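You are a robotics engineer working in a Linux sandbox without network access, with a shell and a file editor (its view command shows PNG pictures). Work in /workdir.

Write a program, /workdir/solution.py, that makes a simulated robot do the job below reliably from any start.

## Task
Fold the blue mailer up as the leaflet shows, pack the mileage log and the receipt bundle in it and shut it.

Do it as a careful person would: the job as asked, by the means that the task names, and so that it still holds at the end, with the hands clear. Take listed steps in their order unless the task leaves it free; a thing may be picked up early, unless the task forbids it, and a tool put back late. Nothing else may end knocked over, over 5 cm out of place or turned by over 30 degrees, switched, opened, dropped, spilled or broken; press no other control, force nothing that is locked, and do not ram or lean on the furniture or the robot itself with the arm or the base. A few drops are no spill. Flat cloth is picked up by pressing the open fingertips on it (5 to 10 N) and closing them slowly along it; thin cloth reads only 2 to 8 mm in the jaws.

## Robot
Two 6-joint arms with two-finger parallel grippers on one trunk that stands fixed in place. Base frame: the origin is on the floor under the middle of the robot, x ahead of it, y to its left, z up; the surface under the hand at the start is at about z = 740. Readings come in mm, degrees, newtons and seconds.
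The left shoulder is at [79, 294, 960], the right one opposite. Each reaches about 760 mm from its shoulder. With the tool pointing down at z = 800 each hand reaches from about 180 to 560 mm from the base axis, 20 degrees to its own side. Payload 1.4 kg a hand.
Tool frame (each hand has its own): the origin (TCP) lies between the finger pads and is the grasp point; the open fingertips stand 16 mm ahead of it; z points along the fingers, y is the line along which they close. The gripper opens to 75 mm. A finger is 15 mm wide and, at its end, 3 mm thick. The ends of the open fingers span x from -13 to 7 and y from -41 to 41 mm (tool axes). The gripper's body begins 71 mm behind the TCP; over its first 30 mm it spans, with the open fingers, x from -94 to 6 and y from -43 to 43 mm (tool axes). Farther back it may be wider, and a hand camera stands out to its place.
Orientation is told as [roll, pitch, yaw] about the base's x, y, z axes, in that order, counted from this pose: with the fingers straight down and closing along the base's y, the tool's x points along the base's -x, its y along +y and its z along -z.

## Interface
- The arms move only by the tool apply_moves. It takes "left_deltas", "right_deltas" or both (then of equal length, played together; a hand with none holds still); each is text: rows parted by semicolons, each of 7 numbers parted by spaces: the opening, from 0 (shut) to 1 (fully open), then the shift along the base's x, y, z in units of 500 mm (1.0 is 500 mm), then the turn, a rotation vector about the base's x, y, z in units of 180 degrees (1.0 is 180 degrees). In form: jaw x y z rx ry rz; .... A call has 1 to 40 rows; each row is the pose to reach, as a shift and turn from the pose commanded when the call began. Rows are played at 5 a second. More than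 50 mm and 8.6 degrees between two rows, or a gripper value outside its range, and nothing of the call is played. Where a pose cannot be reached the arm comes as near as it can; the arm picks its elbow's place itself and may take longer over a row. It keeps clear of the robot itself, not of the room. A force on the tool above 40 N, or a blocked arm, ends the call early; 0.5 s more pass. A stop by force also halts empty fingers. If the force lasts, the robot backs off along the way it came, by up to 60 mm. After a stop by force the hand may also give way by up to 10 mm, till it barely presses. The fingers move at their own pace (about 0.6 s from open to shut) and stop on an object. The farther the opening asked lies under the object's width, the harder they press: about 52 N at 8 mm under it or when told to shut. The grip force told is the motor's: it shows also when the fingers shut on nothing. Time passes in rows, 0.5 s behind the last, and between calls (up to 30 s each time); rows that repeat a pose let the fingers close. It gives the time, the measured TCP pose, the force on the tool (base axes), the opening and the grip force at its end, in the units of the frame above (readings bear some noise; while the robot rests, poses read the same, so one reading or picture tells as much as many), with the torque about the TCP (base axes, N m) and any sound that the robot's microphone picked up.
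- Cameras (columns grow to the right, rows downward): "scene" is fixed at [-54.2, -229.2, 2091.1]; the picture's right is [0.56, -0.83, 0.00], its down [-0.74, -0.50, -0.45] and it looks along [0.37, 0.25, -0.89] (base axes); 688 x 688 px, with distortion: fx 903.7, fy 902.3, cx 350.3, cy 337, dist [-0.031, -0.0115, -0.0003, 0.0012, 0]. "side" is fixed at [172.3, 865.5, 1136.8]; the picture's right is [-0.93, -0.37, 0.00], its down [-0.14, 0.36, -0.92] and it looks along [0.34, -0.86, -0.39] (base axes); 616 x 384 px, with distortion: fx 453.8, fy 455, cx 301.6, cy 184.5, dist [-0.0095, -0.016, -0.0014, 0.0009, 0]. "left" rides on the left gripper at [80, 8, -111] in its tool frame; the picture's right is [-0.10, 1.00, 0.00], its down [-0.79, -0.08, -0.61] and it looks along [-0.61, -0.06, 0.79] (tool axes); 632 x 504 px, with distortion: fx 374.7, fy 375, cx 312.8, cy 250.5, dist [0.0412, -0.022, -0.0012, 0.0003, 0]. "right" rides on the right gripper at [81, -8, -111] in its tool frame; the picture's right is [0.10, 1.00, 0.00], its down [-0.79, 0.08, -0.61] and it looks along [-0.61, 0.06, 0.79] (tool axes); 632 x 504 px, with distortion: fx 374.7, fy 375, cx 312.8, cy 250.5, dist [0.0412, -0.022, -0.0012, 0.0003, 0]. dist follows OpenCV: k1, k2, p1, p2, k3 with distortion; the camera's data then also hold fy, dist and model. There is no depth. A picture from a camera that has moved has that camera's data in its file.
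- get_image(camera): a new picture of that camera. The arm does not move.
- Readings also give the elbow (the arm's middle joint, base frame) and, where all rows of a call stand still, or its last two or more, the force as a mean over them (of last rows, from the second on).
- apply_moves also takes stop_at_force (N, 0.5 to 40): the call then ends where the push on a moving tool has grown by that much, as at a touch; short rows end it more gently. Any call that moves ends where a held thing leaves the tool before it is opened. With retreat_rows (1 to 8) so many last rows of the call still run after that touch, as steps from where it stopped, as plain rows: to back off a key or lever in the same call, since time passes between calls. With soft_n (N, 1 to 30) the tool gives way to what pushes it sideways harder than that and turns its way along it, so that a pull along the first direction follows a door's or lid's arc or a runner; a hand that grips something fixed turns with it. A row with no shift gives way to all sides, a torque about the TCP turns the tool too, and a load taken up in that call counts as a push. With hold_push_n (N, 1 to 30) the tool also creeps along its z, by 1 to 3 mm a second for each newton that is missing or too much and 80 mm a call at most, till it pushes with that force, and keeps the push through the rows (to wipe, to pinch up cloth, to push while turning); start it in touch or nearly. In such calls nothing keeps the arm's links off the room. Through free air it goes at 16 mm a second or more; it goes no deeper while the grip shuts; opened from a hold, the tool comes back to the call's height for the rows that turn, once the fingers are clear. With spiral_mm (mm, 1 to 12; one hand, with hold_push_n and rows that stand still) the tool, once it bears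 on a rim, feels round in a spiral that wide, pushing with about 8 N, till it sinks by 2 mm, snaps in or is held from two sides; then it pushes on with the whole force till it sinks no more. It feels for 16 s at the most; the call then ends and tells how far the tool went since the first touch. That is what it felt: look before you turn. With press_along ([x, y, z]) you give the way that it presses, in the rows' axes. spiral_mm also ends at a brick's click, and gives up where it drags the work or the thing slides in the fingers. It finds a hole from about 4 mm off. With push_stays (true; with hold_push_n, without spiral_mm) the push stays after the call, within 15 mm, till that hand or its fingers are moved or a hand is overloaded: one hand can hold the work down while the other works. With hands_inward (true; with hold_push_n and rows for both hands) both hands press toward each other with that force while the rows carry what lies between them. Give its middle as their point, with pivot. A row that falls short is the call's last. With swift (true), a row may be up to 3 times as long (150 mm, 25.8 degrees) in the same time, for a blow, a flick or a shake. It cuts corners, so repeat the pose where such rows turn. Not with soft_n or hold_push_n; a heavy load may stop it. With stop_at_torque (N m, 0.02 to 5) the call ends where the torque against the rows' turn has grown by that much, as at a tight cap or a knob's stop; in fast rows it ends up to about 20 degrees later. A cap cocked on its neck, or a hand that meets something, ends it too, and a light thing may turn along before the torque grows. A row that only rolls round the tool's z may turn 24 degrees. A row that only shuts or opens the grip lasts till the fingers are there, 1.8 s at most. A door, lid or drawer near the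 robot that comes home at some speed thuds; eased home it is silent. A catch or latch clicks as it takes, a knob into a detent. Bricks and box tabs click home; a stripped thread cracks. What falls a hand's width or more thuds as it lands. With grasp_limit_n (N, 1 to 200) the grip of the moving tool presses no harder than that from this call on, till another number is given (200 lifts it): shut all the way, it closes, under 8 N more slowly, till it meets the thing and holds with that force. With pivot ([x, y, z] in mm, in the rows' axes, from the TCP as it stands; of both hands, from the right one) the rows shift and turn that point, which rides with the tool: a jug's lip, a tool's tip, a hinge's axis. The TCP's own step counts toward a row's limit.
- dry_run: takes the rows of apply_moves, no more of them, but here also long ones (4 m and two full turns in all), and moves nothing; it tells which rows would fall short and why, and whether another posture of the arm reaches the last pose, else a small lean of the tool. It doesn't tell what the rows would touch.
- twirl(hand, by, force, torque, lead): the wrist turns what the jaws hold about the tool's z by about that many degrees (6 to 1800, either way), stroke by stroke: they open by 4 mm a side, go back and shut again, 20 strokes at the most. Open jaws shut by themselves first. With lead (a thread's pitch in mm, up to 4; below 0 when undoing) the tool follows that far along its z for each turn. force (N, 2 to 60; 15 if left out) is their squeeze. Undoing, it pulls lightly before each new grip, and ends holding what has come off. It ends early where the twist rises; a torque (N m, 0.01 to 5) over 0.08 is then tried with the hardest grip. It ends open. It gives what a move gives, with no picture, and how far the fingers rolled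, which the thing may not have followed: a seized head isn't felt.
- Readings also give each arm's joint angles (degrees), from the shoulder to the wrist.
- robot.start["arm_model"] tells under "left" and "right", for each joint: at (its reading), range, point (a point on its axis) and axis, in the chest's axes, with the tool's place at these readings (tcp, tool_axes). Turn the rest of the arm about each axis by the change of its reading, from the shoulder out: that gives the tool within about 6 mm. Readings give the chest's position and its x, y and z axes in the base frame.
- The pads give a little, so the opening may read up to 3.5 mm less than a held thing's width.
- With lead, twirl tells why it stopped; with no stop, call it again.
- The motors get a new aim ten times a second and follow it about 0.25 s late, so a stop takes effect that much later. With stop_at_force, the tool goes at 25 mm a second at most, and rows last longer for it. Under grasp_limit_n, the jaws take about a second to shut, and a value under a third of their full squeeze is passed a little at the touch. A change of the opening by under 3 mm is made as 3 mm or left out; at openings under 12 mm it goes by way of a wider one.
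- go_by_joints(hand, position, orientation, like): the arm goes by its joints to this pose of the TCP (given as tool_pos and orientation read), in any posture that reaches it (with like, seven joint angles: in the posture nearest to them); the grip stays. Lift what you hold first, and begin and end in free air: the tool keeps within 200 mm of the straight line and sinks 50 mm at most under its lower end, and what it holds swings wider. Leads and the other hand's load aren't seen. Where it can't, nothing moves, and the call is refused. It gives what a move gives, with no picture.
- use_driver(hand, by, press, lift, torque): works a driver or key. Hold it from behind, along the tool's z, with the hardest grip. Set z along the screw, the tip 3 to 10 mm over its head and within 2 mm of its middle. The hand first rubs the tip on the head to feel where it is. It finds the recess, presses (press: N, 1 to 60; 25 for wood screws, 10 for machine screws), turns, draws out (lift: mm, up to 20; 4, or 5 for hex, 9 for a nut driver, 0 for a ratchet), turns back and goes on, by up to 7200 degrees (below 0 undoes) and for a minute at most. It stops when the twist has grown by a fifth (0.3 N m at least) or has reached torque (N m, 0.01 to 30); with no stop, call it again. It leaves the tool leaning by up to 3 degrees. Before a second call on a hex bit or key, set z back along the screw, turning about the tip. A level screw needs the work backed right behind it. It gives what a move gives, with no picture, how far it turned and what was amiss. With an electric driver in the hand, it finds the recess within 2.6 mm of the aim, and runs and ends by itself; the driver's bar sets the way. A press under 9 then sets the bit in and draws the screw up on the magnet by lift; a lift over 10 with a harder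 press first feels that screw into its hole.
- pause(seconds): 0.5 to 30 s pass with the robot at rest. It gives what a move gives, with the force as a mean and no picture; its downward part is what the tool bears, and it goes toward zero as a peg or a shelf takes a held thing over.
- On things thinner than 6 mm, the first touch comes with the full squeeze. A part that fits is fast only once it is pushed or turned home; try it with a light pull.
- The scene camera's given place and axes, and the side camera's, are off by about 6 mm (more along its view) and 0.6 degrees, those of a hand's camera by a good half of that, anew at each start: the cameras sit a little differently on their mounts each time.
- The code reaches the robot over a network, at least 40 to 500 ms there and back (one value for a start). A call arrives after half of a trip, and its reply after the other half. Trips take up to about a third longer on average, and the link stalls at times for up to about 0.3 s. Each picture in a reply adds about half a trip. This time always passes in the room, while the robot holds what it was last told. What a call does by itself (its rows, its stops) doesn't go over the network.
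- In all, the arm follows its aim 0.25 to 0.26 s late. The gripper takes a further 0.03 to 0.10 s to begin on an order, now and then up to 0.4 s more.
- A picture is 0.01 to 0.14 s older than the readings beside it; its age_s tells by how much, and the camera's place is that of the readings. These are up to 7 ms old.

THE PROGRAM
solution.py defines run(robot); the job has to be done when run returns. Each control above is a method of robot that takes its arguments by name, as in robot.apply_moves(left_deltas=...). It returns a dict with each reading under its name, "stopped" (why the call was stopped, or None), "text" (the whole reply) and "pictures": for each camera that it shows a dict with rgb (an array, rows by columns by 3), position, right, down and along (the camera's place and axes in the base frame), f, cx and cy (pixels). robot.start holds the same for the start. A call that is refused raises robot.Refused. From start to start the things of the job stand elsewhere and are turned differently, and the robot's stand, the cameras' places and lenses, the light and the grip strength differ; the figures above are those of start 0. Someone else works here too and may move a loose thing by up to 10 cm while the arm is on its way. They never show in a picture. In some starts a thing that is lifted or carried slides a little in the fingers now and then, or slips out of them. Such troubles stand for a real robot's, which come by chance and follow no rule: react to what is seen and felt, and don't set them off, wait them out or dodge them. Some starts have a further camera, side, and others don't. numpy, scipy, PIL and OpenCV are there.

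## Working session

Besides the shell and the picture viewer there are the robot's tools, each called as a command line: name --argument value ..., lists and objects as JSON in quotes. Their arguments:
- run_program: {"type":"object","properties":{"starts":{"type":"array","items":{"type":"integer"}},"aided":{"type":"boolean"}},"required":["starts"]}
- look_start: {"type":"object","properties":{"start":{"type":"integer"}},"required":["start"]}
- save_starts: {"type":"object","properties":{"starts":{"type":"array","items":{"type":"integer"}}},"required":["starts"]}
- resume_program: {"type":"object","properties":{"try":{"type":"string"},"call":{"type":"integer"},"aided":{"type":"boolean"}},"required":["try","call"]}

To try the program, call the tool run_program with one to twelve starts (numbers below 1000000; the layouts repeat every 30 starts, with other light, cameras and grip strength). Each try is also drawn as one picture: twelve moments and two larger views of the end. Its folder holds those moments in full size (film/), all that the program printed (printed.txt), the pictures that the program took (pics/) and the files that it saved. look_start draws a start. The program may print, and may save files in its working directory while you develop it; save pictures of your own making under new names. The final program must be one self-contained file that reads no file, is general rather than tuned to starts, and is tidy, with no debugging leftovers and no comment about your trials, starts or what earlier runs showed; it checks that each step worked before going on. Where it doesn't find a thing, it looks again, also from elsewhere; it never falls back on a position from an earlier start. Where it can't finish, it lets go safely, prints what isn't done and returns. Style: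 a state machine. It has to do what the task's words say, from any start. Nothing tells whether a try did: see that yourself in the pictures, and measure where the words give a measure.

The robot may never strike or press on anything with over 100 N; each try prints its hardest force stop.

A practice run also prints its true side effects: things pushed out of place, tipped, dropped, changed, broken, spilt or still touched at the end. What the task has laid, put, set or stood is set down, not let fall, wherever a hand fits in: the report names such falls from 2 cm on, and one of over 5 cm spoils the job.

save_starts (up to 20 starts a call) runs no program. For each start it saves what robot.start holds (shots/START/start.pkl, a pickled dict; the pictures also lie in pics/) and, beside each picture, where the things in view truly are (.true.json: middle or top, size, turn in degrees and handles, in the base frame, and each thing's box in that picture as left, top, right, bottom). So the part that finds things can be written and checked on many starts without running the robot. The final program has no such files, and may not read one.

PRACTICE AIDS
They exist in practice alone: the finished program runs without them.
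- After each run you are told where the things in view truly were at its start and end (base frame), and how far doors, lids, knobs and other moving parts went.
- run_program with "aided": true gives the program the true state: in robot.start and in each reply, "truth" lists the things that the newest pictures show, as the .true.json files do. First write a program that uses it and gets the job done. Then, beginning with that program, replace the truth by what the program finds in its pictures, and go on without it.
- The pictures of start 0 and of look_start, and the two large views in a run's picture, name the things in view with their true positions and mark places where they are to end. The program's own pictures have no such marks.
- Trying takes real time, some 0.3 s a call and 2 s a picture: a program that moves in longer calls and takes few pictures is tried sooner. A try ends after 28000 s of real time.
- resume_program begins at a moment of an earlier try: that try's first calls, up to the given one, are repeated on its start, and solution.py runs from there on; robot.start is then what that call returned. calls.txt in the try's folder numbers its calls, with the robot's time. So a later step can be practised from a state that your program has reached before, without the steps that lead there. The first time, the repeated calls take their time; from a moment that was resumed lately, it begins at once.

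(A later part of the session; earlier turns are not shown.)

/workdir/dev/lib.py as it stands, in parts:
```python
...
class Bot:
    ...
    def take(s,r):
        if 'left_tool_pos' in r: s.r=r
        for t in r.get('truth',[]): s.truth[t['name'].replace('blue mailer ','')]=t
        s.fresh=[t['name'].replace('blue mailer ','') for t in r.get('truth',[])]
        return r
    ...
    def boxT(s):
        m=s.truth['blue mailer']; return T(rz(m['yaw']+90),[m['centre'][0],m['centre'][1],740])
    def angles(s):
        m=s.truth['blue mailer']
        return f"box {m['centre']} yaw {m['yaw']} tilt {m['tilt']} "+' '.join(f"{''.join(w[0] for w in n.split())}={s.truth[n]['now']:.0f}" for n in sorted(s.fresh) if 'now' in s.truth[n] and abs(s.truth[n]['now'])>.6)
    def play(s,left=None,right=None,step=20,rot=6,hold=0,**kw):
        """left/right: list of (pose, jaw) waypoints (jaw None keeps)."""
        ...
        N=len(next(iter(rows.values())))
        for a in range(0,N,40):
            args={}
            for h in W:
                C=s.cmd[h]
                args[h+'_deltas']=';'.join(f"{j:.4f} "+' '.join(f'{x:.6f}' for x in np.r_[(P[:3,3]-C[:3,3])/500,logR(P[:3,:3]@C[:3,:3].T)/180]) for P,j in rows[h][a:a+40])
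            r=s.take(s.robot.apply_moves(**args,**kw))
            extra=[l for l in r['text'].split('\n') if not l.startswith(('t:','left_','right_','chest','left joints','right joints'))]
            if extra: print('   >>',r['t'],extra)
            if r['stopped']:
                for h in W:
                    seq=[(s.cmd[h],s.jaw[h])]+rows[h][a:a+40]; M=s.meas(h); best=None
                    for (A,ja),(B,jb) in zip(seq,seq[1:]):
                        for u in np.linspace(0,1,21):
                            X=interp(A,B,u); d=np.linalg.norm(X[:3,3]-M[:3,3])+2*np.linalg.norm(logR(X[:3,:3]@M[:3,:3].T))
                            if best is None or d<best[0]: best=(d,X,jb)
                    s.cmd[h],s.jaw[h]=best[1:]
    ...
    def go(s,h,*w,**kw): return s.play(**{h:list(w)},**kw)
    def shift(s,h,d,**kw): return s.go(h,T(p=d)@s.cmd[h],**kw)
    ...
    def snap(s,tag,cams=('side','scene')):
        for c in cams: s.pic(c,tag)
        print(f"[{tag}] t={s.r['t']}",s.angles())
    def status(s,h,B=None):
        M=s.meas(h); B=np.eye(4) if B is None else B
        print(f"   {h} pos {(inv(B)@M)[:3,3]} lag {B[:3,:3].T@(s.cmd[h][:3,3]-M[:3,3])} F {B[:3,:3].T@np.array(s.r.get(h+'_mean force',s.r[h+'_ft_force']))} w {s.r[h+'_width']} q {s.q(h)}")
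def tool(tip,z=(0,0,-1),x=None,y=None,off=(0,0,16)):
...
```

run_program --starts '[22]' --aided true

```text
start 22: the program ran to its end; ended at 33 s after 29 calls; force stops 0; side effects: records box is still touched; picture: runs/005_start22/film.png
truly, at the start (base frame, mm): blue mailer middle [277.0, 63.0, 741.0], turned -90.0 degrees; mileage log middle [375.0, -273.0, 752.0], turned 90.0 degrees; blue mailer inside top [281.0, 63.0, 743.0], turned -90.0 degrees; receipt bundle middle [475.0, -280.0, 752.0], turned 81.0 degrees; blue mailer back wall middle [351.0, 63.0, 741.0], turned to -0.0 degrees (shut 90.0, open 0.0); blue mailer left back ear middle [350.0, 163.0, 741.0], turned to 0.0 degrees (shut 90.0, open 0.0); blue mailer left outer wall middle [277.0, 174.0, 741.0], turned to -0.0 degrees (shut 90.0, open 0.0); blue mailer lid middle [423.0, 62.0, 741.0], turned to -0.0 degrees (shut 90.0, open 0.0); blue mailer left lid wing middle [424.0, 154.0, 741.0], turned to 0.0 degrees (shut 90.0, open 0.0); blue mailer left wall top middle [277.0, 205.0, 741.0], turned to -0.0 degrees (shut 90.0, open 0.0); blue mailer front wall middle [203.0, 64.0, 741.0], turned to 0.0 degrees (shut 90.0, open 0.0); blue mailer left front ear middle [205.0, 164.0, 741.0], turned to -0.0 degrees (shut 90.0, open 0.0); blue mailer right back ear middle [348.0, -37.0, 741.0], turned to 0.0 degrees (shut 90.0, open 0.0); blue mailer left inner wall middle [278.0, 235.0, 741.0], turned to -0.0 degrees (shut 90.0, open 0.0); blue mailer right outer wall middle [276.0, -48.0, 741.0], turned to -0.0 degrees (shut 90.0, open 0.0); blue mailer right lid wing middle [422.0, -29.0, 741.0], turned to 0.0 degrees (shut 90.0, open 0.0)
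truly, at the end (base frame, mm): blue mailer middle [277.0, 62.0, 741.0], turned -91.0 degrees; mileage log middle [375.0, -273.0, 752.0], turned 90.0 degrees; blue mailer inside top [281.0, 62.0, 743.0], turned -91.0 degrees; receipt bundle middle [475.0, -280.0, 752.0], turned 81.0 degrees; blue mailer left wall top middle [278.0, 204.0, 742.0], turned to -0.0 degrees (shut 90.0, open 0.0); blue mailer left inner wall middle [278.0, 234.0, 742.0], turned to -0.0 degrees (shut 90.0, open 0.0); blue mailer left outer wall middle [278.0, 173.0, 742.0], turned to 0.0 degrees (shut 90.0, open 0.0); blue mailer back wall middle [351.0, 61.0, 741.0], turned to -0.0 degrees (shut 90.0, open 0.0); blue mailer front wall middle [203.0, 63.0, 742.0], turned to 0.0 degrees (shut 90.0, open 0.0); blue mailer right outer wall middle [276.0, -49.0, 742.0], turned to 0.0 degrees (shut 90.0, open 0.0); blue mailer left back ear middle [350.0, 161.0, 742.0], turned to 0.0 degrees (shut 90.0, open 0.0); blue mailer right back ear middle [348.0, -38.0, 742.0], turned to 0.0 degrees (shut 90.0, open 0.0); blue mailer right front ear middle [203.0, -37.0, 742.0], turned to 0.0 degrees (shut 90.0, open 0.0); blue mailer right wall top middle [275.0, -80.0, 742.0], turned to -0.0 degrees (shut 90.0, open 0.0); blue mailer left front ear middle [205.0, 163.0, 742.0], turned to 0.0 degrees (shut 90.0, open 0.0); blue mailer right inner wall middle [275.0, -110.0, 742.0], turned to -0.0 degrees (shut 90.0, open 0.0)
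truly, parts that move: blue mailer back wall turns from 90 (shut) to 0 (open) degrees: -0 at the start, -0 to -0 on the way, -0 at the end; blue mailer left back ear turns from 90 (shut) to 0 (open) degrees: 0 at the start, 0 to 0 on the way, 0 at the end; blue mailer left outer wall turns from 90 (shut) to 0 (open) degrees: -0 at the start, -0 to -0 on the way, 0 at the end; blue mailer lid turns from 90 (shut) to 0 (open) degrees: -0 at the start, -0 to -0 on the way, 0 at the end; blue mailer left lid wing turns from 90 (shut) to 0 (open) degrees: 0 at the start, 0 to 0 on the way, 0 at the end; blue mailer left wall top turns from 90 (shut) to 0 (open) degrees: -0 at the start, -0 to -0 on the way, -0 at the end; blue mailer front wall turns from 90 (shut) to 0 (open) degrees: 0 at the start, 0 to 0 on the way, 0 at the end; blue mailer left front ear turns from 90 (shut) to 0 (open) degrees: -0 at the start, -0 to -0 on the way, 0 at the end
11.8  31.9 128.9  25.3  61.4 -13.4]
box [277.0, 63.0, 741.0] yaw -90.0 tilt 0 
   left pos [ 23.3 212.1  13.2] lag [-1.3 -5.1 -0.1] F [1.  3.4 2.7] w 0.0 q [-11.1  31.7 129.2  24.6  61.6 -12.5]
box [277.0, 63.0, 741.0] yaw -90.0 tilt 0 
   left pos [ 22.7 208.6  13.4] lag [-0.7 -5.6 -0.3] F [1.3 3.9 2.1] w 0.0 q [-10.4  31.4 129.6  24.3  61.6 -11.8]
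box [277.0, 63.0, 741.0] yaw -90.0 tilt 0 
[pushed] t=18.2 box [277.0, 63.0, 741.0] yaw -90.0 tilt 0 
   left pos [ 22.6 207.6  14.2] lag [-0.6 -5.6  1.9] F [ 1.3  1.9 -1. ] w 0.0 q [-10.   31.1 129.7  24.3  61.8 -11.6]
box [277.0, 62.0, 742.0] yaw -91.0 tilt 0 
   left pos [ 21.5 205.1  16.6] lag [ 0.5 -4.1  2.5] F [ 1.2  0.9 -1. ] w 0.0 q [ -9.6  30.6 130.   24.5  61.8 -11.2]
box [277.0, 62.0, 741.0] yaw -91.0 tilt 0 
   left pos [ 21.7 203.1  19.1] lag [ 0.3 -3.1  3. ] F [ 0.8  0.6 -1.2] w 0.0 q [ -9.3  30.  130.1  24.7  61.6 -10.8]
box [277.0, 62.0, 741.0] yaw -91.0 tilt 0 
   left pos [ 21.8 201.9  21.7] lag [ 0.2 -2.9  3.4] F [ 0.9  0.8 -1.1] w 0.0 q [ -9.   29.4 130.   25.2  61.6 -10.5]
box [277.0, 62.0, 741.0] yaw -91.0 tilt 0 
   left pos [ 21.9 200.8  25.4] lag [ 0.1 -2.8  2.7] F [ 0.8  0.7 -1.2] w 0.0 q [ -8.8  28.7 130.   25.8  61.6 -10.2]
box [277.0, 62.0, 741.0] yaw -91.0 tilt 0 
   left pos [ 22.  200.5  28.6] lag [ 0.  -3.5  2.5] F [ 0.4  0.5 -1.2] w 0.0 q [ -8.7  28.  130.   26.4  61.6 -10.1]
box [277.0, 62.0, 741.0] yaw -91.0 tilt 0 
[lifted] t=25.7 box [277.0, 62.0, 741.0] yaw -91.0 tilt 0 
   left pos [ 20.9 191.1  32.6] lag [ 1.1 -2.1  1.5] F [ 1.3  0.4 -1.4] w 0.0 q [ -7.1  27.  130.6  26.3  61.1  -8.3]
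box [277.0, 62.0, 741.0] yaw -91.0 tilt 0 
   left pos [ 20.7 182.9  35.5] lag [ 1.3 -1.9  1.6] F [ 1.9  0.9 -1. ] w 0.0 q [ -5.5  26.2 130.9  26.   60.9  -6.4]
box [277.0, 62.0, 742.0] yaw -91.0 tilt 0 
   left pos [ 20.2 175.9  37.6] lag [ 1.8 -2.9  2.5] F [ 0.7  0.8 -1.6] w 0.0 q [ -4.1  25.5 131.3  25.5  60.8  -4.8]
box [277.0, 62.0, 742.0] yaw -91.0 tilt 0 
   left pos [ 20.5 167.9  40.4] lag [ 1.5 -2.9  2.7] F [ 2.   1.1 -0.9] w 0.0 q [ -2.5  24.7 131.6  25.1  60.8  -2.9]
box [277.0, 62.0, 741.0] yaw -91.0 tilt 0 
   left pos [ 19.3 159.5  43.5] lag [ 2.7 -2.5  2.6] F [ 0.9  0.7 -0.5] w 0.0 q [ -0.7  23.7 132.1  24.7  60.8  -0.9]
box [277.0, 62.0, 741.0] yaw -91.0 tilt 0 
   left pos [ 20.5 150.6  47.2] lag [ 1.5 -1.6  1.9] F [ 1.5  0.9 -0.7] w 0.0 q [  1.   22.9 132.1  24.3  60.7   1.1]
box [277.0, 62.0, 741.0] yaw -91.0 tilt 0 
[in] t=33.1 box [277.0, 62.0, 741.0] yaw -91.0 tilt 0
```

```bash
cd /workdir; python3 dev/sheet.py -n 4 -w 480; cat $(ls -d runs/* | tail -1)/printed.txt
```

```text
/workdir/runs/005_start22
   >> 7.4 ["stopped in row 11 (right hand): the force on the tool changed by as much as was asked; the commanded pose now lies on the row's line, as far along as the tool got"]
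   right pos [  1.1 -35.1  18.8] lag [-1.1 -0.8  0.1] F [-0.8 -0.9  1.9] w 0.0 q [ 45.5  37.4 113.6  12.6  75.1  47.9]
   right pos [  0.8 -34.8  18.5] lag [-0.8 -1.1 -3.6] F [-1.1 -1.7  3.2] w 0.0 q [ 45.5  37.6 113.4  12.9  75.   47.6]
   >> 11.8 ["stopped in row 12 (left hand): the force on the tool changed by as much as was asked; the commanded pose now lies on the row's line, as far along as the tool got"]
   left pos [ 22.1 224.3  13.2] lag [-0.1 -1.3 -0.1] F [ 0.4 -0.5  0.3] w 0.0 q [-13.8  32.6 128.   26.8  61.3 -15.7]
[touch] t=11.8 box [277.0, 63.0, 741.0] yaw -90.0 tilt 0 
   left pos [ 22.4 222.7  13.1] lag [-0.4 -3.7  0. ] F [1.  2.7 1.1] w 0.0 q [-13.5  32.6 128.1  26.6  61.3 -15.1]
box [277.0, 63.0, 741.0] yaw -90.0 tilt 0 
   left pos [ 22.6 216.9  13.2] lag [-0.6 -1.9 -0.1] F [ 1.1  1.5 -0.3] w 0.0 q [-12.2  32.2 128.5  25.9  61.4 -14.1]
box [277.0, 63.0, 742.0] yaw -90.0 tilt 0 
   left pos [ 22.9 215.3  13.2] lag [-0.9 -4.3 -0.1] F [1.8 2.4 0.2] w 0.0 q [-11.8  31.9 128.9  25.3  61.4 -13.4]
box [277.0, 63.0, 741.0] yaw -90.0 tilt 0 
   left pos [ 23.3 212.1  13.2] lag [-1.3 -5.1 -0.1] F [1.  3.4 2.7] w 0.0 q [-11.1  31.7 129.2  24.6  61.6 -12.5]
box [277.0, 63.0, 741.0] yaw -90.0 tilt 0 
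   left pos [ 22.7 208.6  13.4] lag [-0.7 -5.6 -0.3] F [1.3 3.9 2.1] w 0.0 q [-10.4  31.4 129.6  24.3  61.6 -11.8]
box [277.0, 63.0, 741.0] yaw -90.0 tilt 0 
[pushed] t=18.2 box [277.0, 63.0, 741.0] yaw -90.0 tilt 0 
   left pos [ 22.6 207.6  14.2] lag [-0.6 -5.6  1.9] F [ 1.3  1.9 -1. ] w 0.0 q [-10.   31.1 129.7  24.3  61.8 -11.6]
box [277.0, 62.0, 742.0] yaw -91.0 tilt 0 
   left pos [ 21.5 205.1  16.6] lag [ 0.5 -4.1  2.5] F [ 1.2  0.9 -1. ] w 0.0 q [ -9.6  30.6 130.   24.5  61.8 -11.2]
box [277.0, 62.0, 741.0] yaw -91.0 tilt 0 
   left pos [ 21.7 203.1  19.1] lag [ 0.3 -3.1  3. ] F [ 0.8  0.6 -1.2] w 0.0 q [ -9.3  30.  130.1  24.7  61.6 -10.8]
box [277.0, 62.0, 741.0] yaw -91.0 tilt 0 
   left pos [ 21.8 201.9  21.7] lag [ 0.2 -2.9  3.4] F [ 0.9  0.8 -1.1] w 0.0 q [ -9.   29.4 130.   25.2  61.6 -10.5]
box [277.0, 62.0, 741.0] yaw -91.0 tilt 0 
   left pos [ 21.9 200.8  25.4] lag [ 0.1 -2.8  2.7] F [ 0.8  0.7 -1.2] w 0.0 q [ -8.8  28.7 130.   25.8  61.6 -10.2]
box [277.0, 62.0, 741.0] yaw -91.0 tilt 0 
   left pos [ 22.  200.5  28.6] lag [ 0.  -3.5  2.5] F [ 0.4  0.5 -1.2] w 0.0 q [ -8.7  28.  130.   26.4  61.6 -10.1]
box [277.0, 62.0, 741.0] yaw -91.0 tilt 0 
[lifted] t=25.7 box [277.0, 62.0, 741.0] yaw -91.0 tilt 0 
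   left pos [ 20.9 191.1  32.6] lag [ 1.1 -2.1  1.5] F [ 1.3  0.4 -1.4] w 0.0 q [ -7.1  27.  130.6  26.3  61.1  -8.3]
box [277.0, 62.0, 741.0] yaw -91.0 tilt 0 
   left pos [ 20.7 182.9  35.5] lag [ 1.3 -1.9  1.6] F [ 1.9  0.9 -1. ] w 0.0 q [ -5.5  26.2 130.9  26.   60.9  -6.4]
box [277.0, 62.0, 742.0] yaw -91.0 tilt 0 
   left pos [ 20.2 175.9  37.6] lag [ 1.8 -2.9  2.5] F [ 0.7  0.8 -1.6] w 0.0 q [ -4.1  25.5 131.3  25.5  60.8  -4.8]
box [277.0, 62.0, 742.0] yaw -91.0 tilt 0 
   left pos [ 20.5 167.9  40.4] lag [ 1.5 -2.9  2.7] F [ 2.   1.1 -0.9] w 0.0 q [ -2.5  24.7 131.6  25.1  60.8  -2.9]
box [277.0, 62.0, 741.0] yaw -91.0 tilt 0 
   left pos [ 19.3 159.5  43.5] lag [ 2.7 -2.5  2.6] F [ 0.9  0.7 -0.5] w 0.0 q [ -0.7  23.7 132.1  24.7  60.8  -0.9]
box [277.0, 62.0, 741.0] yaw -91.0 tilt 0 
   left pos [ 20.5 150.6  47.2] lag [ 1.5 -1.6  1.9] F [ 1.5  0.9 -0.7] w 0.0 q [  1.   22.9 132.1  24.3  60.7   1.1]
box [277.0, 62.0, 741.0] yaw -91.0 tilt 0 
[in] t=33.1 box [277.0, 62.0, 741.0] yaw -91.0 tilt 0 
```

View /workdir/pics/v.png

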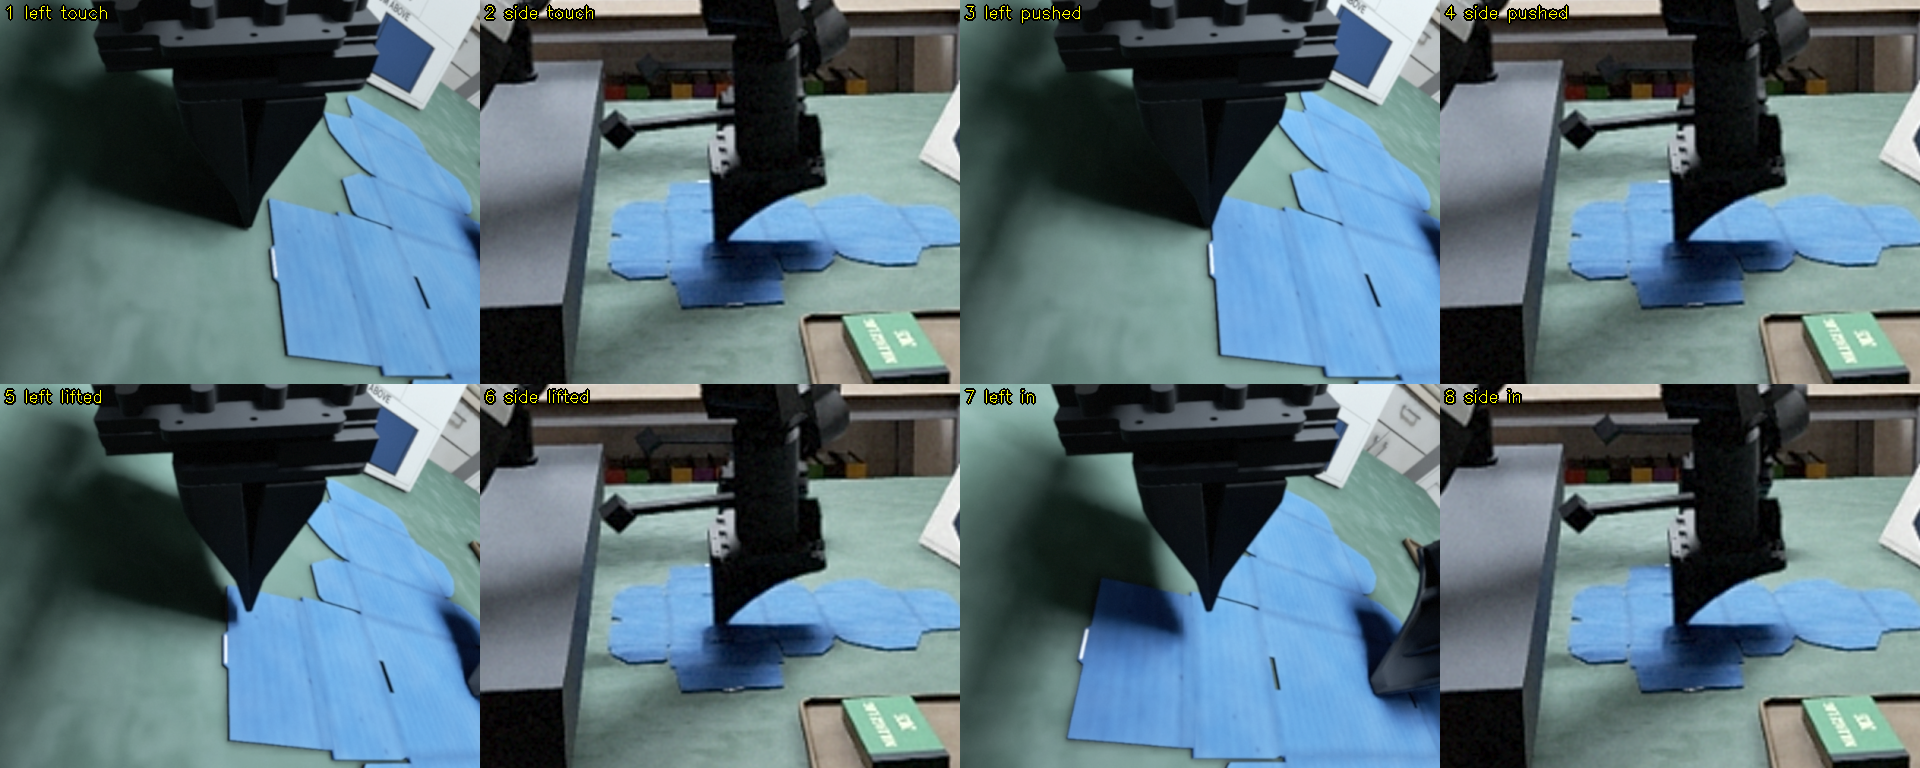

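```bash
cd /workdir; cat > dev/exp.py <<'E'
from lib import *
def run(robot):
    b=Bot(robot); B=b.boxT()
    def L(tip,tilt=10): return B@tool(tip,z=[0,-np.sin(np.radians(tilt)),-np.cos(np.radians(tilt))],x=[-1,0,0],off=(0,37.5,16))
    def Rr(tip): return B@tool(tip,z=[0,.4,-1],x=[-1,0,0])
    b.play(left=[(L([22,210,200]),1),(L([22,210,25]),1)],right=[(Rr([15,-30,200]),0),(Rr([15,-30,25]),0)],step=40)
    b.shift('right',[0,0,-40],step=3,stop_at_force=5)
    b.shift('right',[0,0,-16],hold=3); b.status('right',B)
    b.shift('left',[0,0,-40],step=3,stop_at_force=4); b.status('left',B)
    b.snap('touch',('left','side'))
    b.shift('left',[0,-22,-1],step=4,hold=2); b.status('left',B)
    b.snap('pushed',('left','side'))
    for i in range(4):
        b.shift('left',[0,0,4],hold=2); b.status('left',B); print(b.angles())
    b.snap('lifted',('left','side'))
    for i in range(3):
        b.shift('left',[0,-5,6],hold=2); b.status('left',B); print(b.angles())
    b.snap('in',('left','side'))
E
```

```text
(no output)
```

run_program --starts '[22]' --aided true

```text
start 22: the program ran to its end; ended at 24 s after 20 calls; force stops 0; side effects: none; picture: runs/006_start22/film.png
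truly, at the start (base frame, mm): blue mailer middle [277.0, 63.0, 741.0], turned -90.0 degrees; mileage log middle [375.0, -273.0, 752.0], turned 90.0 degrees; blue mailer inside top [281.0, 63.0, 743.0], turned -90.0 degrees; receipt bundle middle [475.0, -280.0, 752.0], turned 81.0 degrees; blue mailer back wall middle [351.0, 63.0, 741.0], turned to -0.0 degrees (shut 90.0, open 0.0); blue mailer left back ear middle [350.0, 163.0, 741.0], turned to 0.0 degrees (shut 90.0, open 0.0); blue mailer left outer wall middle [277.0, 174.0, 741.0], turned to -0.0 degrees (shut 90.0, open 0.0); blue mailer lid middle [423.0, 62.0, 741.0], turned to -0.0 degrees (shut 90.0, open 0.0); blue mailer left lid wing middle [424.0, 154.0, 741.0], turned to 0.0 degrees (shut 90.0, open 0.0); blue mailer left wall top middle [277.0, 205.0, 741.0], turned to -0.0 degrees (shut 90.0, open 0.0); blue mailer front wall middle [203.0, 64.0, 741.0], turned to 0.0 degrees (shut 90.0, open 0.0); blue mailer left front ear middle [205.0, 164.0, 741.0], turned to -0.0 degrees (shut 90.0, open 0.0); blue mailer right back ear middle [348.0, -37.0, 741.0], turned to 0.0 degrees (shut 90.0, open 0.0); blue mailer left inner wall middle [278.0, 235.0, 741.0], turned to -0.0 degrees (shut 90.0, open 0.0); blue mailer right outer wall middle [276.0, -48.0, 741.0], turned to -0.0 degrees (shut 90.0, open 0.0); blue mailer right lid wing middle [422.0, -29.0, 741.0], turned to 0.0 degrees (shut 90.0, open 0.0)
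truly, at the end (base frame, mm): blue mailer middle [278.0, 57.0, 742.0], turned -90.0 degrees; mileage log middle [375.0, -273.0, 752.0], turned 90.0 degrees; blue mailer inside top [282.0, 57.0, 743.0], turned -90.0 degrees; receipt bundle middle [475.0, -280.0, 752.0], turned 81.0 degrees; blue mailer left wall top middle [277.0, 199.0, 742.0], turned to -0.0 degrees (shut 90.0, open 0.0); blue mailer left inner wall middle [277.0, 229.0, 742.0], turned to -0.0 degrees (shut 90.0, open 0.0); blue mailer left outer wall middle [277.0, 168.0, 742.0], turned to 0.0 degrees (shut 90.0, open 0.0); blue mailer back wall middle [352.0, 58.0, 742.0], turned to -0.0 degrees (shut 90.0, open 0.0); blue mailer left back ear middle [350.0, 158.0, 742.0], turned to 0.0 degrees (shut 90.0, open 0.0); blue mailer right outer wall middle [279.0, -54.0, 742.0], turned to 0.0 degrees (shut 90.0, open 0.0); blue mailer front wall middle [204.0, 57.0, 742.0], turned to 0.0 degrees (shut 90.0, open 0.0); blue mailer right back ear middle [351.0, -42.0, 742.0], turned to 0.0 degrees (shut 90.0, open 0.0); blue mailer right front ear middle [206.0, -43.0, 742.0], turned to 0.0 degrees (shut 90.0, open 0.0); blue mailer left front ear middle [205.0, 157.0, 742.0], turned to 0.0 degrees (shut 90.0, open 0.0); blue mailer right wall top middle [279.0, -84.0, 742.0], turned to -0.0 degrees (shut 90.0, open 0.0); blue mailer lid middle [425.0, 59.0, 742.0], turned to 0.0 degrees (shut 90.0, open 0.0)
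truly, parts that move: blue mailer back wall turns from 90 (shut) to 0 (open) degrees: -0 at the start, -0 to -0 on the way, -0 at the end; blue mailer left back ear turns from 90 (shut) to 0 (open) degrees: 0 at the start, 0 to 0 on the way, 0 at the end; blue mailer left outer wall turns from 90 (shut) to 0 (open) degrees: -0 at the start, -0 to -0 on the way, 0 at the end; blue mailer lid turns from 90 (shut) to 0 (open) degrees: -0 at the start, -0 to -0 on the way, 0 at the end; blue mailer left lid wing turns from 90 (shut) to 0 (open) degrees: 0 at the start, 0 to 0 on the way, 0 at the end; blue mailer left wall top turns from 90 (shut) to 0 (open) degrees: -0 at the start, -0 to -0 on the way, -0 at the end; blue mailer front wall turns from 90 (shut) to 0 (open) degrees: 0 at the start, 0 to 0 on the way, 0 at the end; blue mailer left front ear turns from 90 (shut) to 0 (open) degrees: -0 at the start, -0 to -0 on the way, 0 at the end
   >> 7.4 ["stopped in row 11 (right hand): the force on the tool changed by as much as was asked; the commanded pose now lies on the row's line, as far along as the tool got"]
   right pos [ 16.3 -32.1  17.9] lag [ -1.3  -3.8 -14.8] F [-1.4 -2.9  7.8] w 0.0 q [ 44.   39.4 110.4  13.7  74.1  46.3]
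   >> 11.8 ["stopped in row 12 (left hand): the force on the tool changed by as much as was asked; the commanded pose now lies on the row's line, as far along as the tool got"]
   left pos [ 23.3 175.3  21.8] lag [-1.3  0.5  0. ] F [0.  0.6 1.1] w 74.9 q [  6.8  24.7 131.5  22.5  80.5   7.1]
[touch] t=11.8 box [278.0, 66.0, 742.0] yaw -90.0 tilt 0 
   left pos [ 20.4 155.2  21.6] lag [ 1.6 -1.4 -0.8] F [0.4 1.2 0.4] w 74.9 q [ 10.9  24.7 131.6  21.8  80.6  11.1]
[pushed] t=14.4 box [278.0, 58.0, 742.0] yaw -90.0 tilt 0 
   left pos [ 19.9 154.9  22.4] lag [ 2.1 -1.1  2.4] F [ 0.9  0.5 -2.1] w 74.9 q [ 11.   24.6 131.5  22.1  80.6  11.2]
box [278.0, 57.0, 742.0] yaw -90.0 tilt 0 
   left pos [ 21.  154.7  26.2] lag [ 1.  -0.9  2.6] F [-0.2 -0.  -1.1] w 74.9 q [ 11.   24.  131.2  23.   80.6  11.2]
box [278.0, 57.0, 742.0] yaw -90.0 tilt 0 
   left pos [ 21.  154.2  29.9] lag [ 1.  -0.4  2.9] F [-0.2  0.  -1.1] w 74.9 q [ 11.   23.3 130.9  23.9  80.6  11.2]
box [278.0, 57.0, 742.0] yaw -90.0 tilt 0 
   left pos [ 20.7 154.4  34.2] lag [ 1.3 -0.6  2.6] F [ 0.3  0.4 -1.2] w 74.9 q [ 11.   22.4 130.9  24.8  80.6  11.3]
box [278.0, 57.0, 742.0] yaw -90.0 tilt 0 
[lifted] t=19.5 box [278.0, 57.0, 742.0] yaw -90.0 tilt 0 
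   left pos [ 20.9 149.1  40.4] lag [ 1.1 -0.3  2.4] F [ 0.1  0.5 -1.6] w 74.9 q [ 12.   21.5 130.2  26.3  80.6  12.2]
box [278.0, 57.0, 742.0] yaw -90.0 tilt 0 
   left pos [ 21.2 144.2  46.3] lag [ 0.8 -0.4  2.5] F [-0.1  0.4 -1.6] w 74.9 q [ 12.9  20.6 129.7  27.5  80.6  13.2]
box [278.0, 57.0, 742.0] yaw -90.0 tilt 0 
   left pos [ 20.9 139.5  51.8] lag [ 1.1 -0.7  3. ] F [ 0.7  0.1 -1.6] w 74.9 q [ 13.8  19.8 129.1  28.8  80.6  14.1]
box [278.0, 57.0, 742.0] yaw -90.0 tilt 0 
[in] t=23.3 box [278.0, 57.0, 742.0] yaw -90.0 tilt 0
```

```bash
cd /workdir; python3 dev/sheet.py -n 4 -w 480
```

```text
/workdir/runs/006_start22
```

View /workdir/pics/v.png

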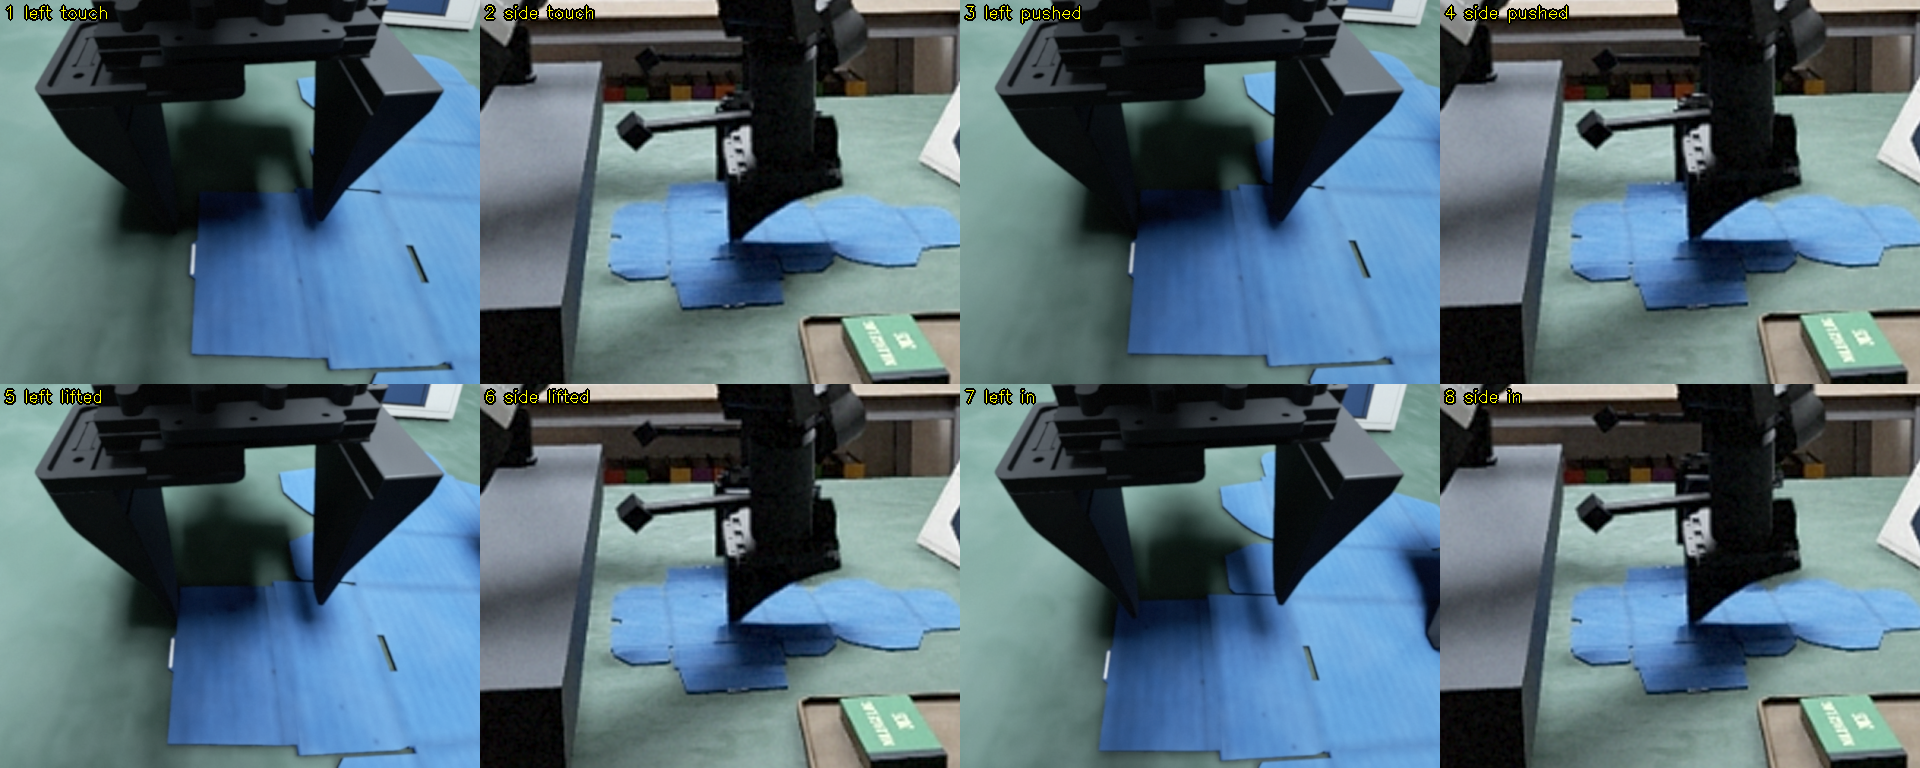

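```bash
cd /workdir; sed -i "s/if extra: print('   >>',r\['t'\],extra)/if extra: print('   >>',r['t'],[e[:kw.get('_n',110)] for e in extra if 'changed by as much' not in e] or 'touch')/" dev/lib.py
cat > dev/exp.py <<'E'
from lib import *
def run(robot):
    b=Bot(robot); B=b.boxT()
    def L(tip,tilt=10): return B@tool(tip,z=[0,-np.sin(np.radians(tilt)),-np.cos(np.radians(tilt))],x=[-1,0,0],off=(0,37.5,16))
    def Rr(tip): return B@tool(tip,z=[0,.4,-1],x=[-1,0,0])
    b.play(left=[(L([22,210,200]),1),(L([22,210,25]),1)],right=[(Rr([15,-30,200]),0),(Rr([15,-30,15]),0)],step=40)
    b.shift('right',[0,0,0],hold=8,hold_push_n=12,press_along=[0,0,-1],push_stays=True); b.status('right',B)
    b.shift('left',[0,0,-40],step=3,stop_at_force=4); b.status('left',B); b.status('right',B)
    b.snap('touch',('left','side'))
    b.shift('left',[0,-22,-1],step=4,hold=2); b.status('left',B); b.status('right',B)
    b.snap('pushed',('left','side'))
    for i in range(4):
        b.shift('left',[0,0,4],hold=2); b.status('left',B); print(b.angles())
    b.snap('lifted',('left','side'))
    for i in range(3):
        b.shift('left',[0,-5,6],hold=2); b.status('left',B); print(b.angles())
    b.snap('in',('left','side'))
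E
```

```text
(no output)
```

run_program --starts '[22]' --aided true

```text
start 22: the program ran to its end; ended at 22 s after 19 calls; force stops 0; side effects: records box is still touched; records box left inner is still touched; picture: runs/007_start22/film.png
truly, at the start (base frame, mm): blue mailer middle [277.0, 63.0, 741.0], turned -90.0 degrees; mileage log middle [375.0, -273.0, 752.0], turned 90.0 degrees; blue mailer inside top [281.0, 63.0, 743.0], turned -90.0 degrees; receipt bundle middle [475.0, -280.0, 752.0], turned 81.0 degrees; blue mailer back wall middle [351.0, 63.0, 741.0], turned to -0.0 degrees (shut 90.0, open 0.0); blue mailer left back ear middle [350.0, 163.0, 741.0], turned to 0.0 degrees (shut 90.0, open 0.0); blue mailer left outer wall middle [277.0, 174.0, 741.0], turned to -0.0 degrees (shut 90.0, open 0.0); blue mailer lid middle [423.0, 62.0, 741.0], turned to -0.0 degrees (shut 90.0, open 0.0); blue mailer left lid wing middle [424.0, 154.0, 741.0], turned to 0.0 degrees (shut 90.0, open 0.0); blue mailer left wall top middle [277.0, 205.0, 741.0], turned to -0.0 degrees (shut 90.0, open 0.0); blue mailer front wall middle [203.0, 64.0, 741.0], turned to 0.0 degrees (shut 90.0, open 0.0); blue mailer left front ear middle [205.0, 164.0, 741.0], turned to -0.0 degrees (shut 90.0, open 0.0); blue mailer right back ear middle [348.0, -37.0, 741.0], turned to 0.0 degrees (shut 90.0, open 0.0); blue mailer left inner wall middle [278.0, 235.0, 741.0], turned to -0.0 degrees (shut 90.0, open 0.0); blue mailer right outer wall middle [276.0, -48.0, 741.0], turned to -0.0 degrees (shut 90.0, open 0.0); blue mailer right lid wing middle [422.0, -29.0, 741.0], turned to 0.0 degrees (shut 90.0, open 0.0)
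truly, at the end (base frame, mm): blue mailer middle [278.0, 68.0, 741.0], turned -90.0 degrees; mileage log middle [375.0, -273.0, 752.0], turned 90.0 degrees; blue mailer inside top [282.0, 68.0, 743.0], turned -90.0 degrees; receipt bundle middle [475.0, -280.0, 752.0], turned 81.0 degrees; blue mailer left inner wall middle [279.0, 236.0, 761.0], turned to 10.1 degrees (shut 90.0, open 0.0); blue mailer left wall top middle [279.0, 209.0, 748.0], turned to 10.6 degrees (shut 90.0, open 0.0); blue mailer back wall middle [352.0, 67.0, 742.0], turned to 0.0 degrees (shut 90.0, open 0.0); blue mailer left outer wall middle [278.0, 179.0, 744.0], turned to 5.9 degrees (shut 90.0, open 0.0); blue mailer right outer wall middle [277.0, -43.0, 742.0], turned to 0.0 degrees (shut 90.0, open 0.0); blue mailer right back ear middle [349.0, -33.0, 742.0], turned to 0.0 degrees (shut 90.0, open 0.0); blue mailer left back ear middle [351.0, 167.0, 742.0], turned to 0.0 degrees (shut 90.0, open 0.0); blue mailer front wall middle [204.0, 68.0, 742.0], turned to 0.0 degrees (shut 90.0, open 0.0); blue mailer right wall top middle [277.0, -74.0, 742.0], turned to -0.0 degrees (shut 90.0, open 0.0); blue mailer right front ear middle [204.0, -32.0, 742.0], turned to 0.0 degrees (shut 90.0, open 0.0); blue mailer left front ear middle [206.0, 168.0, 742.0], turned to 0.0 degrees (shut 90.0, open 0.0); blue mailer lid middle [424.0, 67.0, 742.0], turned to -0.0 degrees (shut 90.0, open 0.0)
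truly, parts that move: blue mailer back wall turns from 90 (shut) to 0 (open) degrees: -0 at the start, -0 to -0 on the way, 0 at the end; blue mailer left back ear turns from 90 (shut) to 0 (open) degrees: 0 at the start, 0 to 0 on the way, 0 at the end; blue mailer left outer wall turns from 90 (shut) to 0 (open) degrees: -0 at the start, -0 to 5.9 on the way, 5.9 at the end; blue mailer lid turns from 90 (shut) to 0 (open) degrees: -0 at the start, -0 to -0 on the way, -0 at the end; blue mailer left lid wing turns from 90 (shut) to 0 (open) degrees: 0 at the start, 0 to 0 on the way, 0 at the end; blue mailer left wall top turns from 90 (shut) to 0 (open) degrees: -0 at the start, -0 to 10.6 on the way, 10.6 at the end; blue mailer front wall turns from 90 (shut) to 0 (open) degrees: 0 at the start, 0 to 0 on the way, 0 at the end; blue mailer left front ear turns from 90 (shut) to 0 (open) degrees: -0 at the start, -0 to -0 on the way, 0 at the end
   right pos [ 16.8 -32.7  17.2] lag [-1.8 -3.2 12.7] F [-1.4 -2.9  7. ] w 0.0 q [ 43.6  39.9 110.   13.9  73.3  46.3]
   >> 9.9 touch
   left pos [ 22.1 176.3  21.2] lag [-0.1 -0.5  0.1] F [ 1.2 -0.7  0.9] w 74.9 q [  6.7  24.7 131.6  22.5  80.5   6.7]
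   right pos [ 18.1 -30.2  16.8] lag [-3.1 -5.7 13.1] F [-0.3 -5.9 12.8] w 0.0 q [ 43.2  40.3 110.   12.9  72.   46.3]
[touch] t=9.9 box [278.0, 67.0, 741.0] yaw -90.0 tilt 0 
   left pos [ 21.  163.2  20. ] lag [ 1.  -9.4  0.3] F [-0.2  3.   0.6] w 74.9 q [ 10.2  25.2 131.2  22.5  82.2  10.2]
   right pos [ 18.2 -29.8  16.8] lag [-3.2 -6.1 13.1] F [-2.  -6.7 14.5] w 0.0 q [ 43.2  40.3 110.   12.9  72.   46.3]
[pushed] t=12.4 box [278.0, 68.0, 741.0] yaw -90.0 tilt 0 
   left pos [ 20.8 163.3  20.6] lag [ 1.2 -9.5  3.7] F [-0.   2.7 -1.3] w 74.9 q [ 10.2  25.1 131.1  22.7  82.2  10.2]
box [278.0, 68.0, 741.0] yaw -90.0 tilt 0 
   left pos [ 20.7 163.2  24.6] lag [ 1.3 -9.4  3.7] F [ 0.5  2.4 -1.1] w 74.9 q [ 10.2  24.2 131.1  23.4  82.2  10.2]
box [278.0, 68.0, 741.0] yaw -90.0 tilt 0 low=2
   left pos [ 20.6 163.4  28.3] lag [ 1.4 -9.6  4. ] F [ 0.   1.7 -1.5] w 74.9 q [ 10.2  23.5 130.9  24.3  82.2  10.2]
box [278.0, 68.0, 741.0] yaw -90.0 tilt 0 liw=1 low=3 lwt=1
   left pos [ 20.8 163.2  32.5] lag [ 1.2 -9.4  3.8] F [-0.1  1.8 -1.4] w 74.9 q [ 10.3  22.8 130.7  25.3  82.2  10.2]
box [278.0, 68.0, 741.0] yaw -90.0 tilt 0 liw=2 low=4 lwt=2
[lifted] t=17.4 box [278.0, 68.0, 741.0] yaw -90.0 tilt 0 liw=2 low=4 lwt=2
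   left pos [ 20.9 160.9  38. ] lag [  1.1 -12.1   4.3] F [ 1.1  3.9 -0.9] w 74.9 q [ 11.1  21.9 130.1  26.9  82.9  10.8]
box [278.0, 68.0, 741.0] yaw -90.0 tilt 0 liw=4 low=5 lwt=4
   left pos [ 20.8 158.7  43.8] lag [  1.2 -14.9   4.5] F [ 0.3  4.5 -0.6] w 74.9 q [ 12.   20.7 129.8  28.1  83.7  11.7]
box [278.0, 68.0, 741.0] yaw -90.0 tilt 0 liw=7 low=5 lwt=8
   left pos [ 20.8 155.7  50.4] lag [  1.2 -16.9   3.9] F [ 0.2  4.9 -0.6] w 74.9 q [ 12.9  19.8 129.   30.   84.2  12.6]
box [278.0, 68.0, 741.0] yaw -90.0 tilt 0 liw=10 low=6 lwt=11
[in] t=21.2 box [278.0, 68.0, 741.0] yaw -90.0 tilt 0 liw=10 low=6 lwt=11
```

```bash
cd /workdir; cat > dev/exp.py <<'E'
from lib import *
def run(robot):
    b=Bot(robot); B=b.boxT()
    def L(tip,tilt=10): return B@tool(tip,z=[0,-np.sin(np.radians(tilt)),-np.cos(np.radians(tilt))],x=[-1,0,0],off=(0,37.5,16))
    def Rr(tip): return B@tool(tip,z=[0,.5,-1],x=[-1,0,0])
    b.play(left=[(L([22,210,200]),1),(L([22,210,25]),1)],right=[(Rr([15,-60,200]),0),(Rr([15,-60,15]),0)],step=40)
    b.shift('right',[0,0,0],hold=8,hold_push_n=12,press_along=[0,.3,-1],push_stays=True); b.status('right',B)
    b.shift('left',[0,0,-40],step=3,stop_at_force=4)
    b.snap('touch',('left','side'))
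    b.shift('left',[0,-22,-1],step=4,hold=2)
    b.shift('left',[0,-5,25],step=4,hold=2); print(b.angles())
    b.go('left',L([22,178,22],25),step=4,hold=2); print(b.angles()); b.status('left',B)
    b.go('left',L([22,170,10],35),step=4,hold=2); print(b.angles()); b.status('left',B)
    b.snap('under',('left','side'))
    for y,z in [(150,15),(125,15),(100,20),(85,25),(70,30),(55,30),(40,30)]:
        b.go('left',L([22,y,z],35),step=8,hold=2); b.snap(f'in {y}',('side',)); b.status('left',B)
        b.go('left',L([22,min(y+60,165),z],35),step=8,hold=4); print('    released',b.angles())
    b.take(robot.pause(seconds=10)); print('10 s',b.angles())
    b.take(robot.pause(seconds=30)); print('40 s',b.angles())
E
```

```text
(no output)
```

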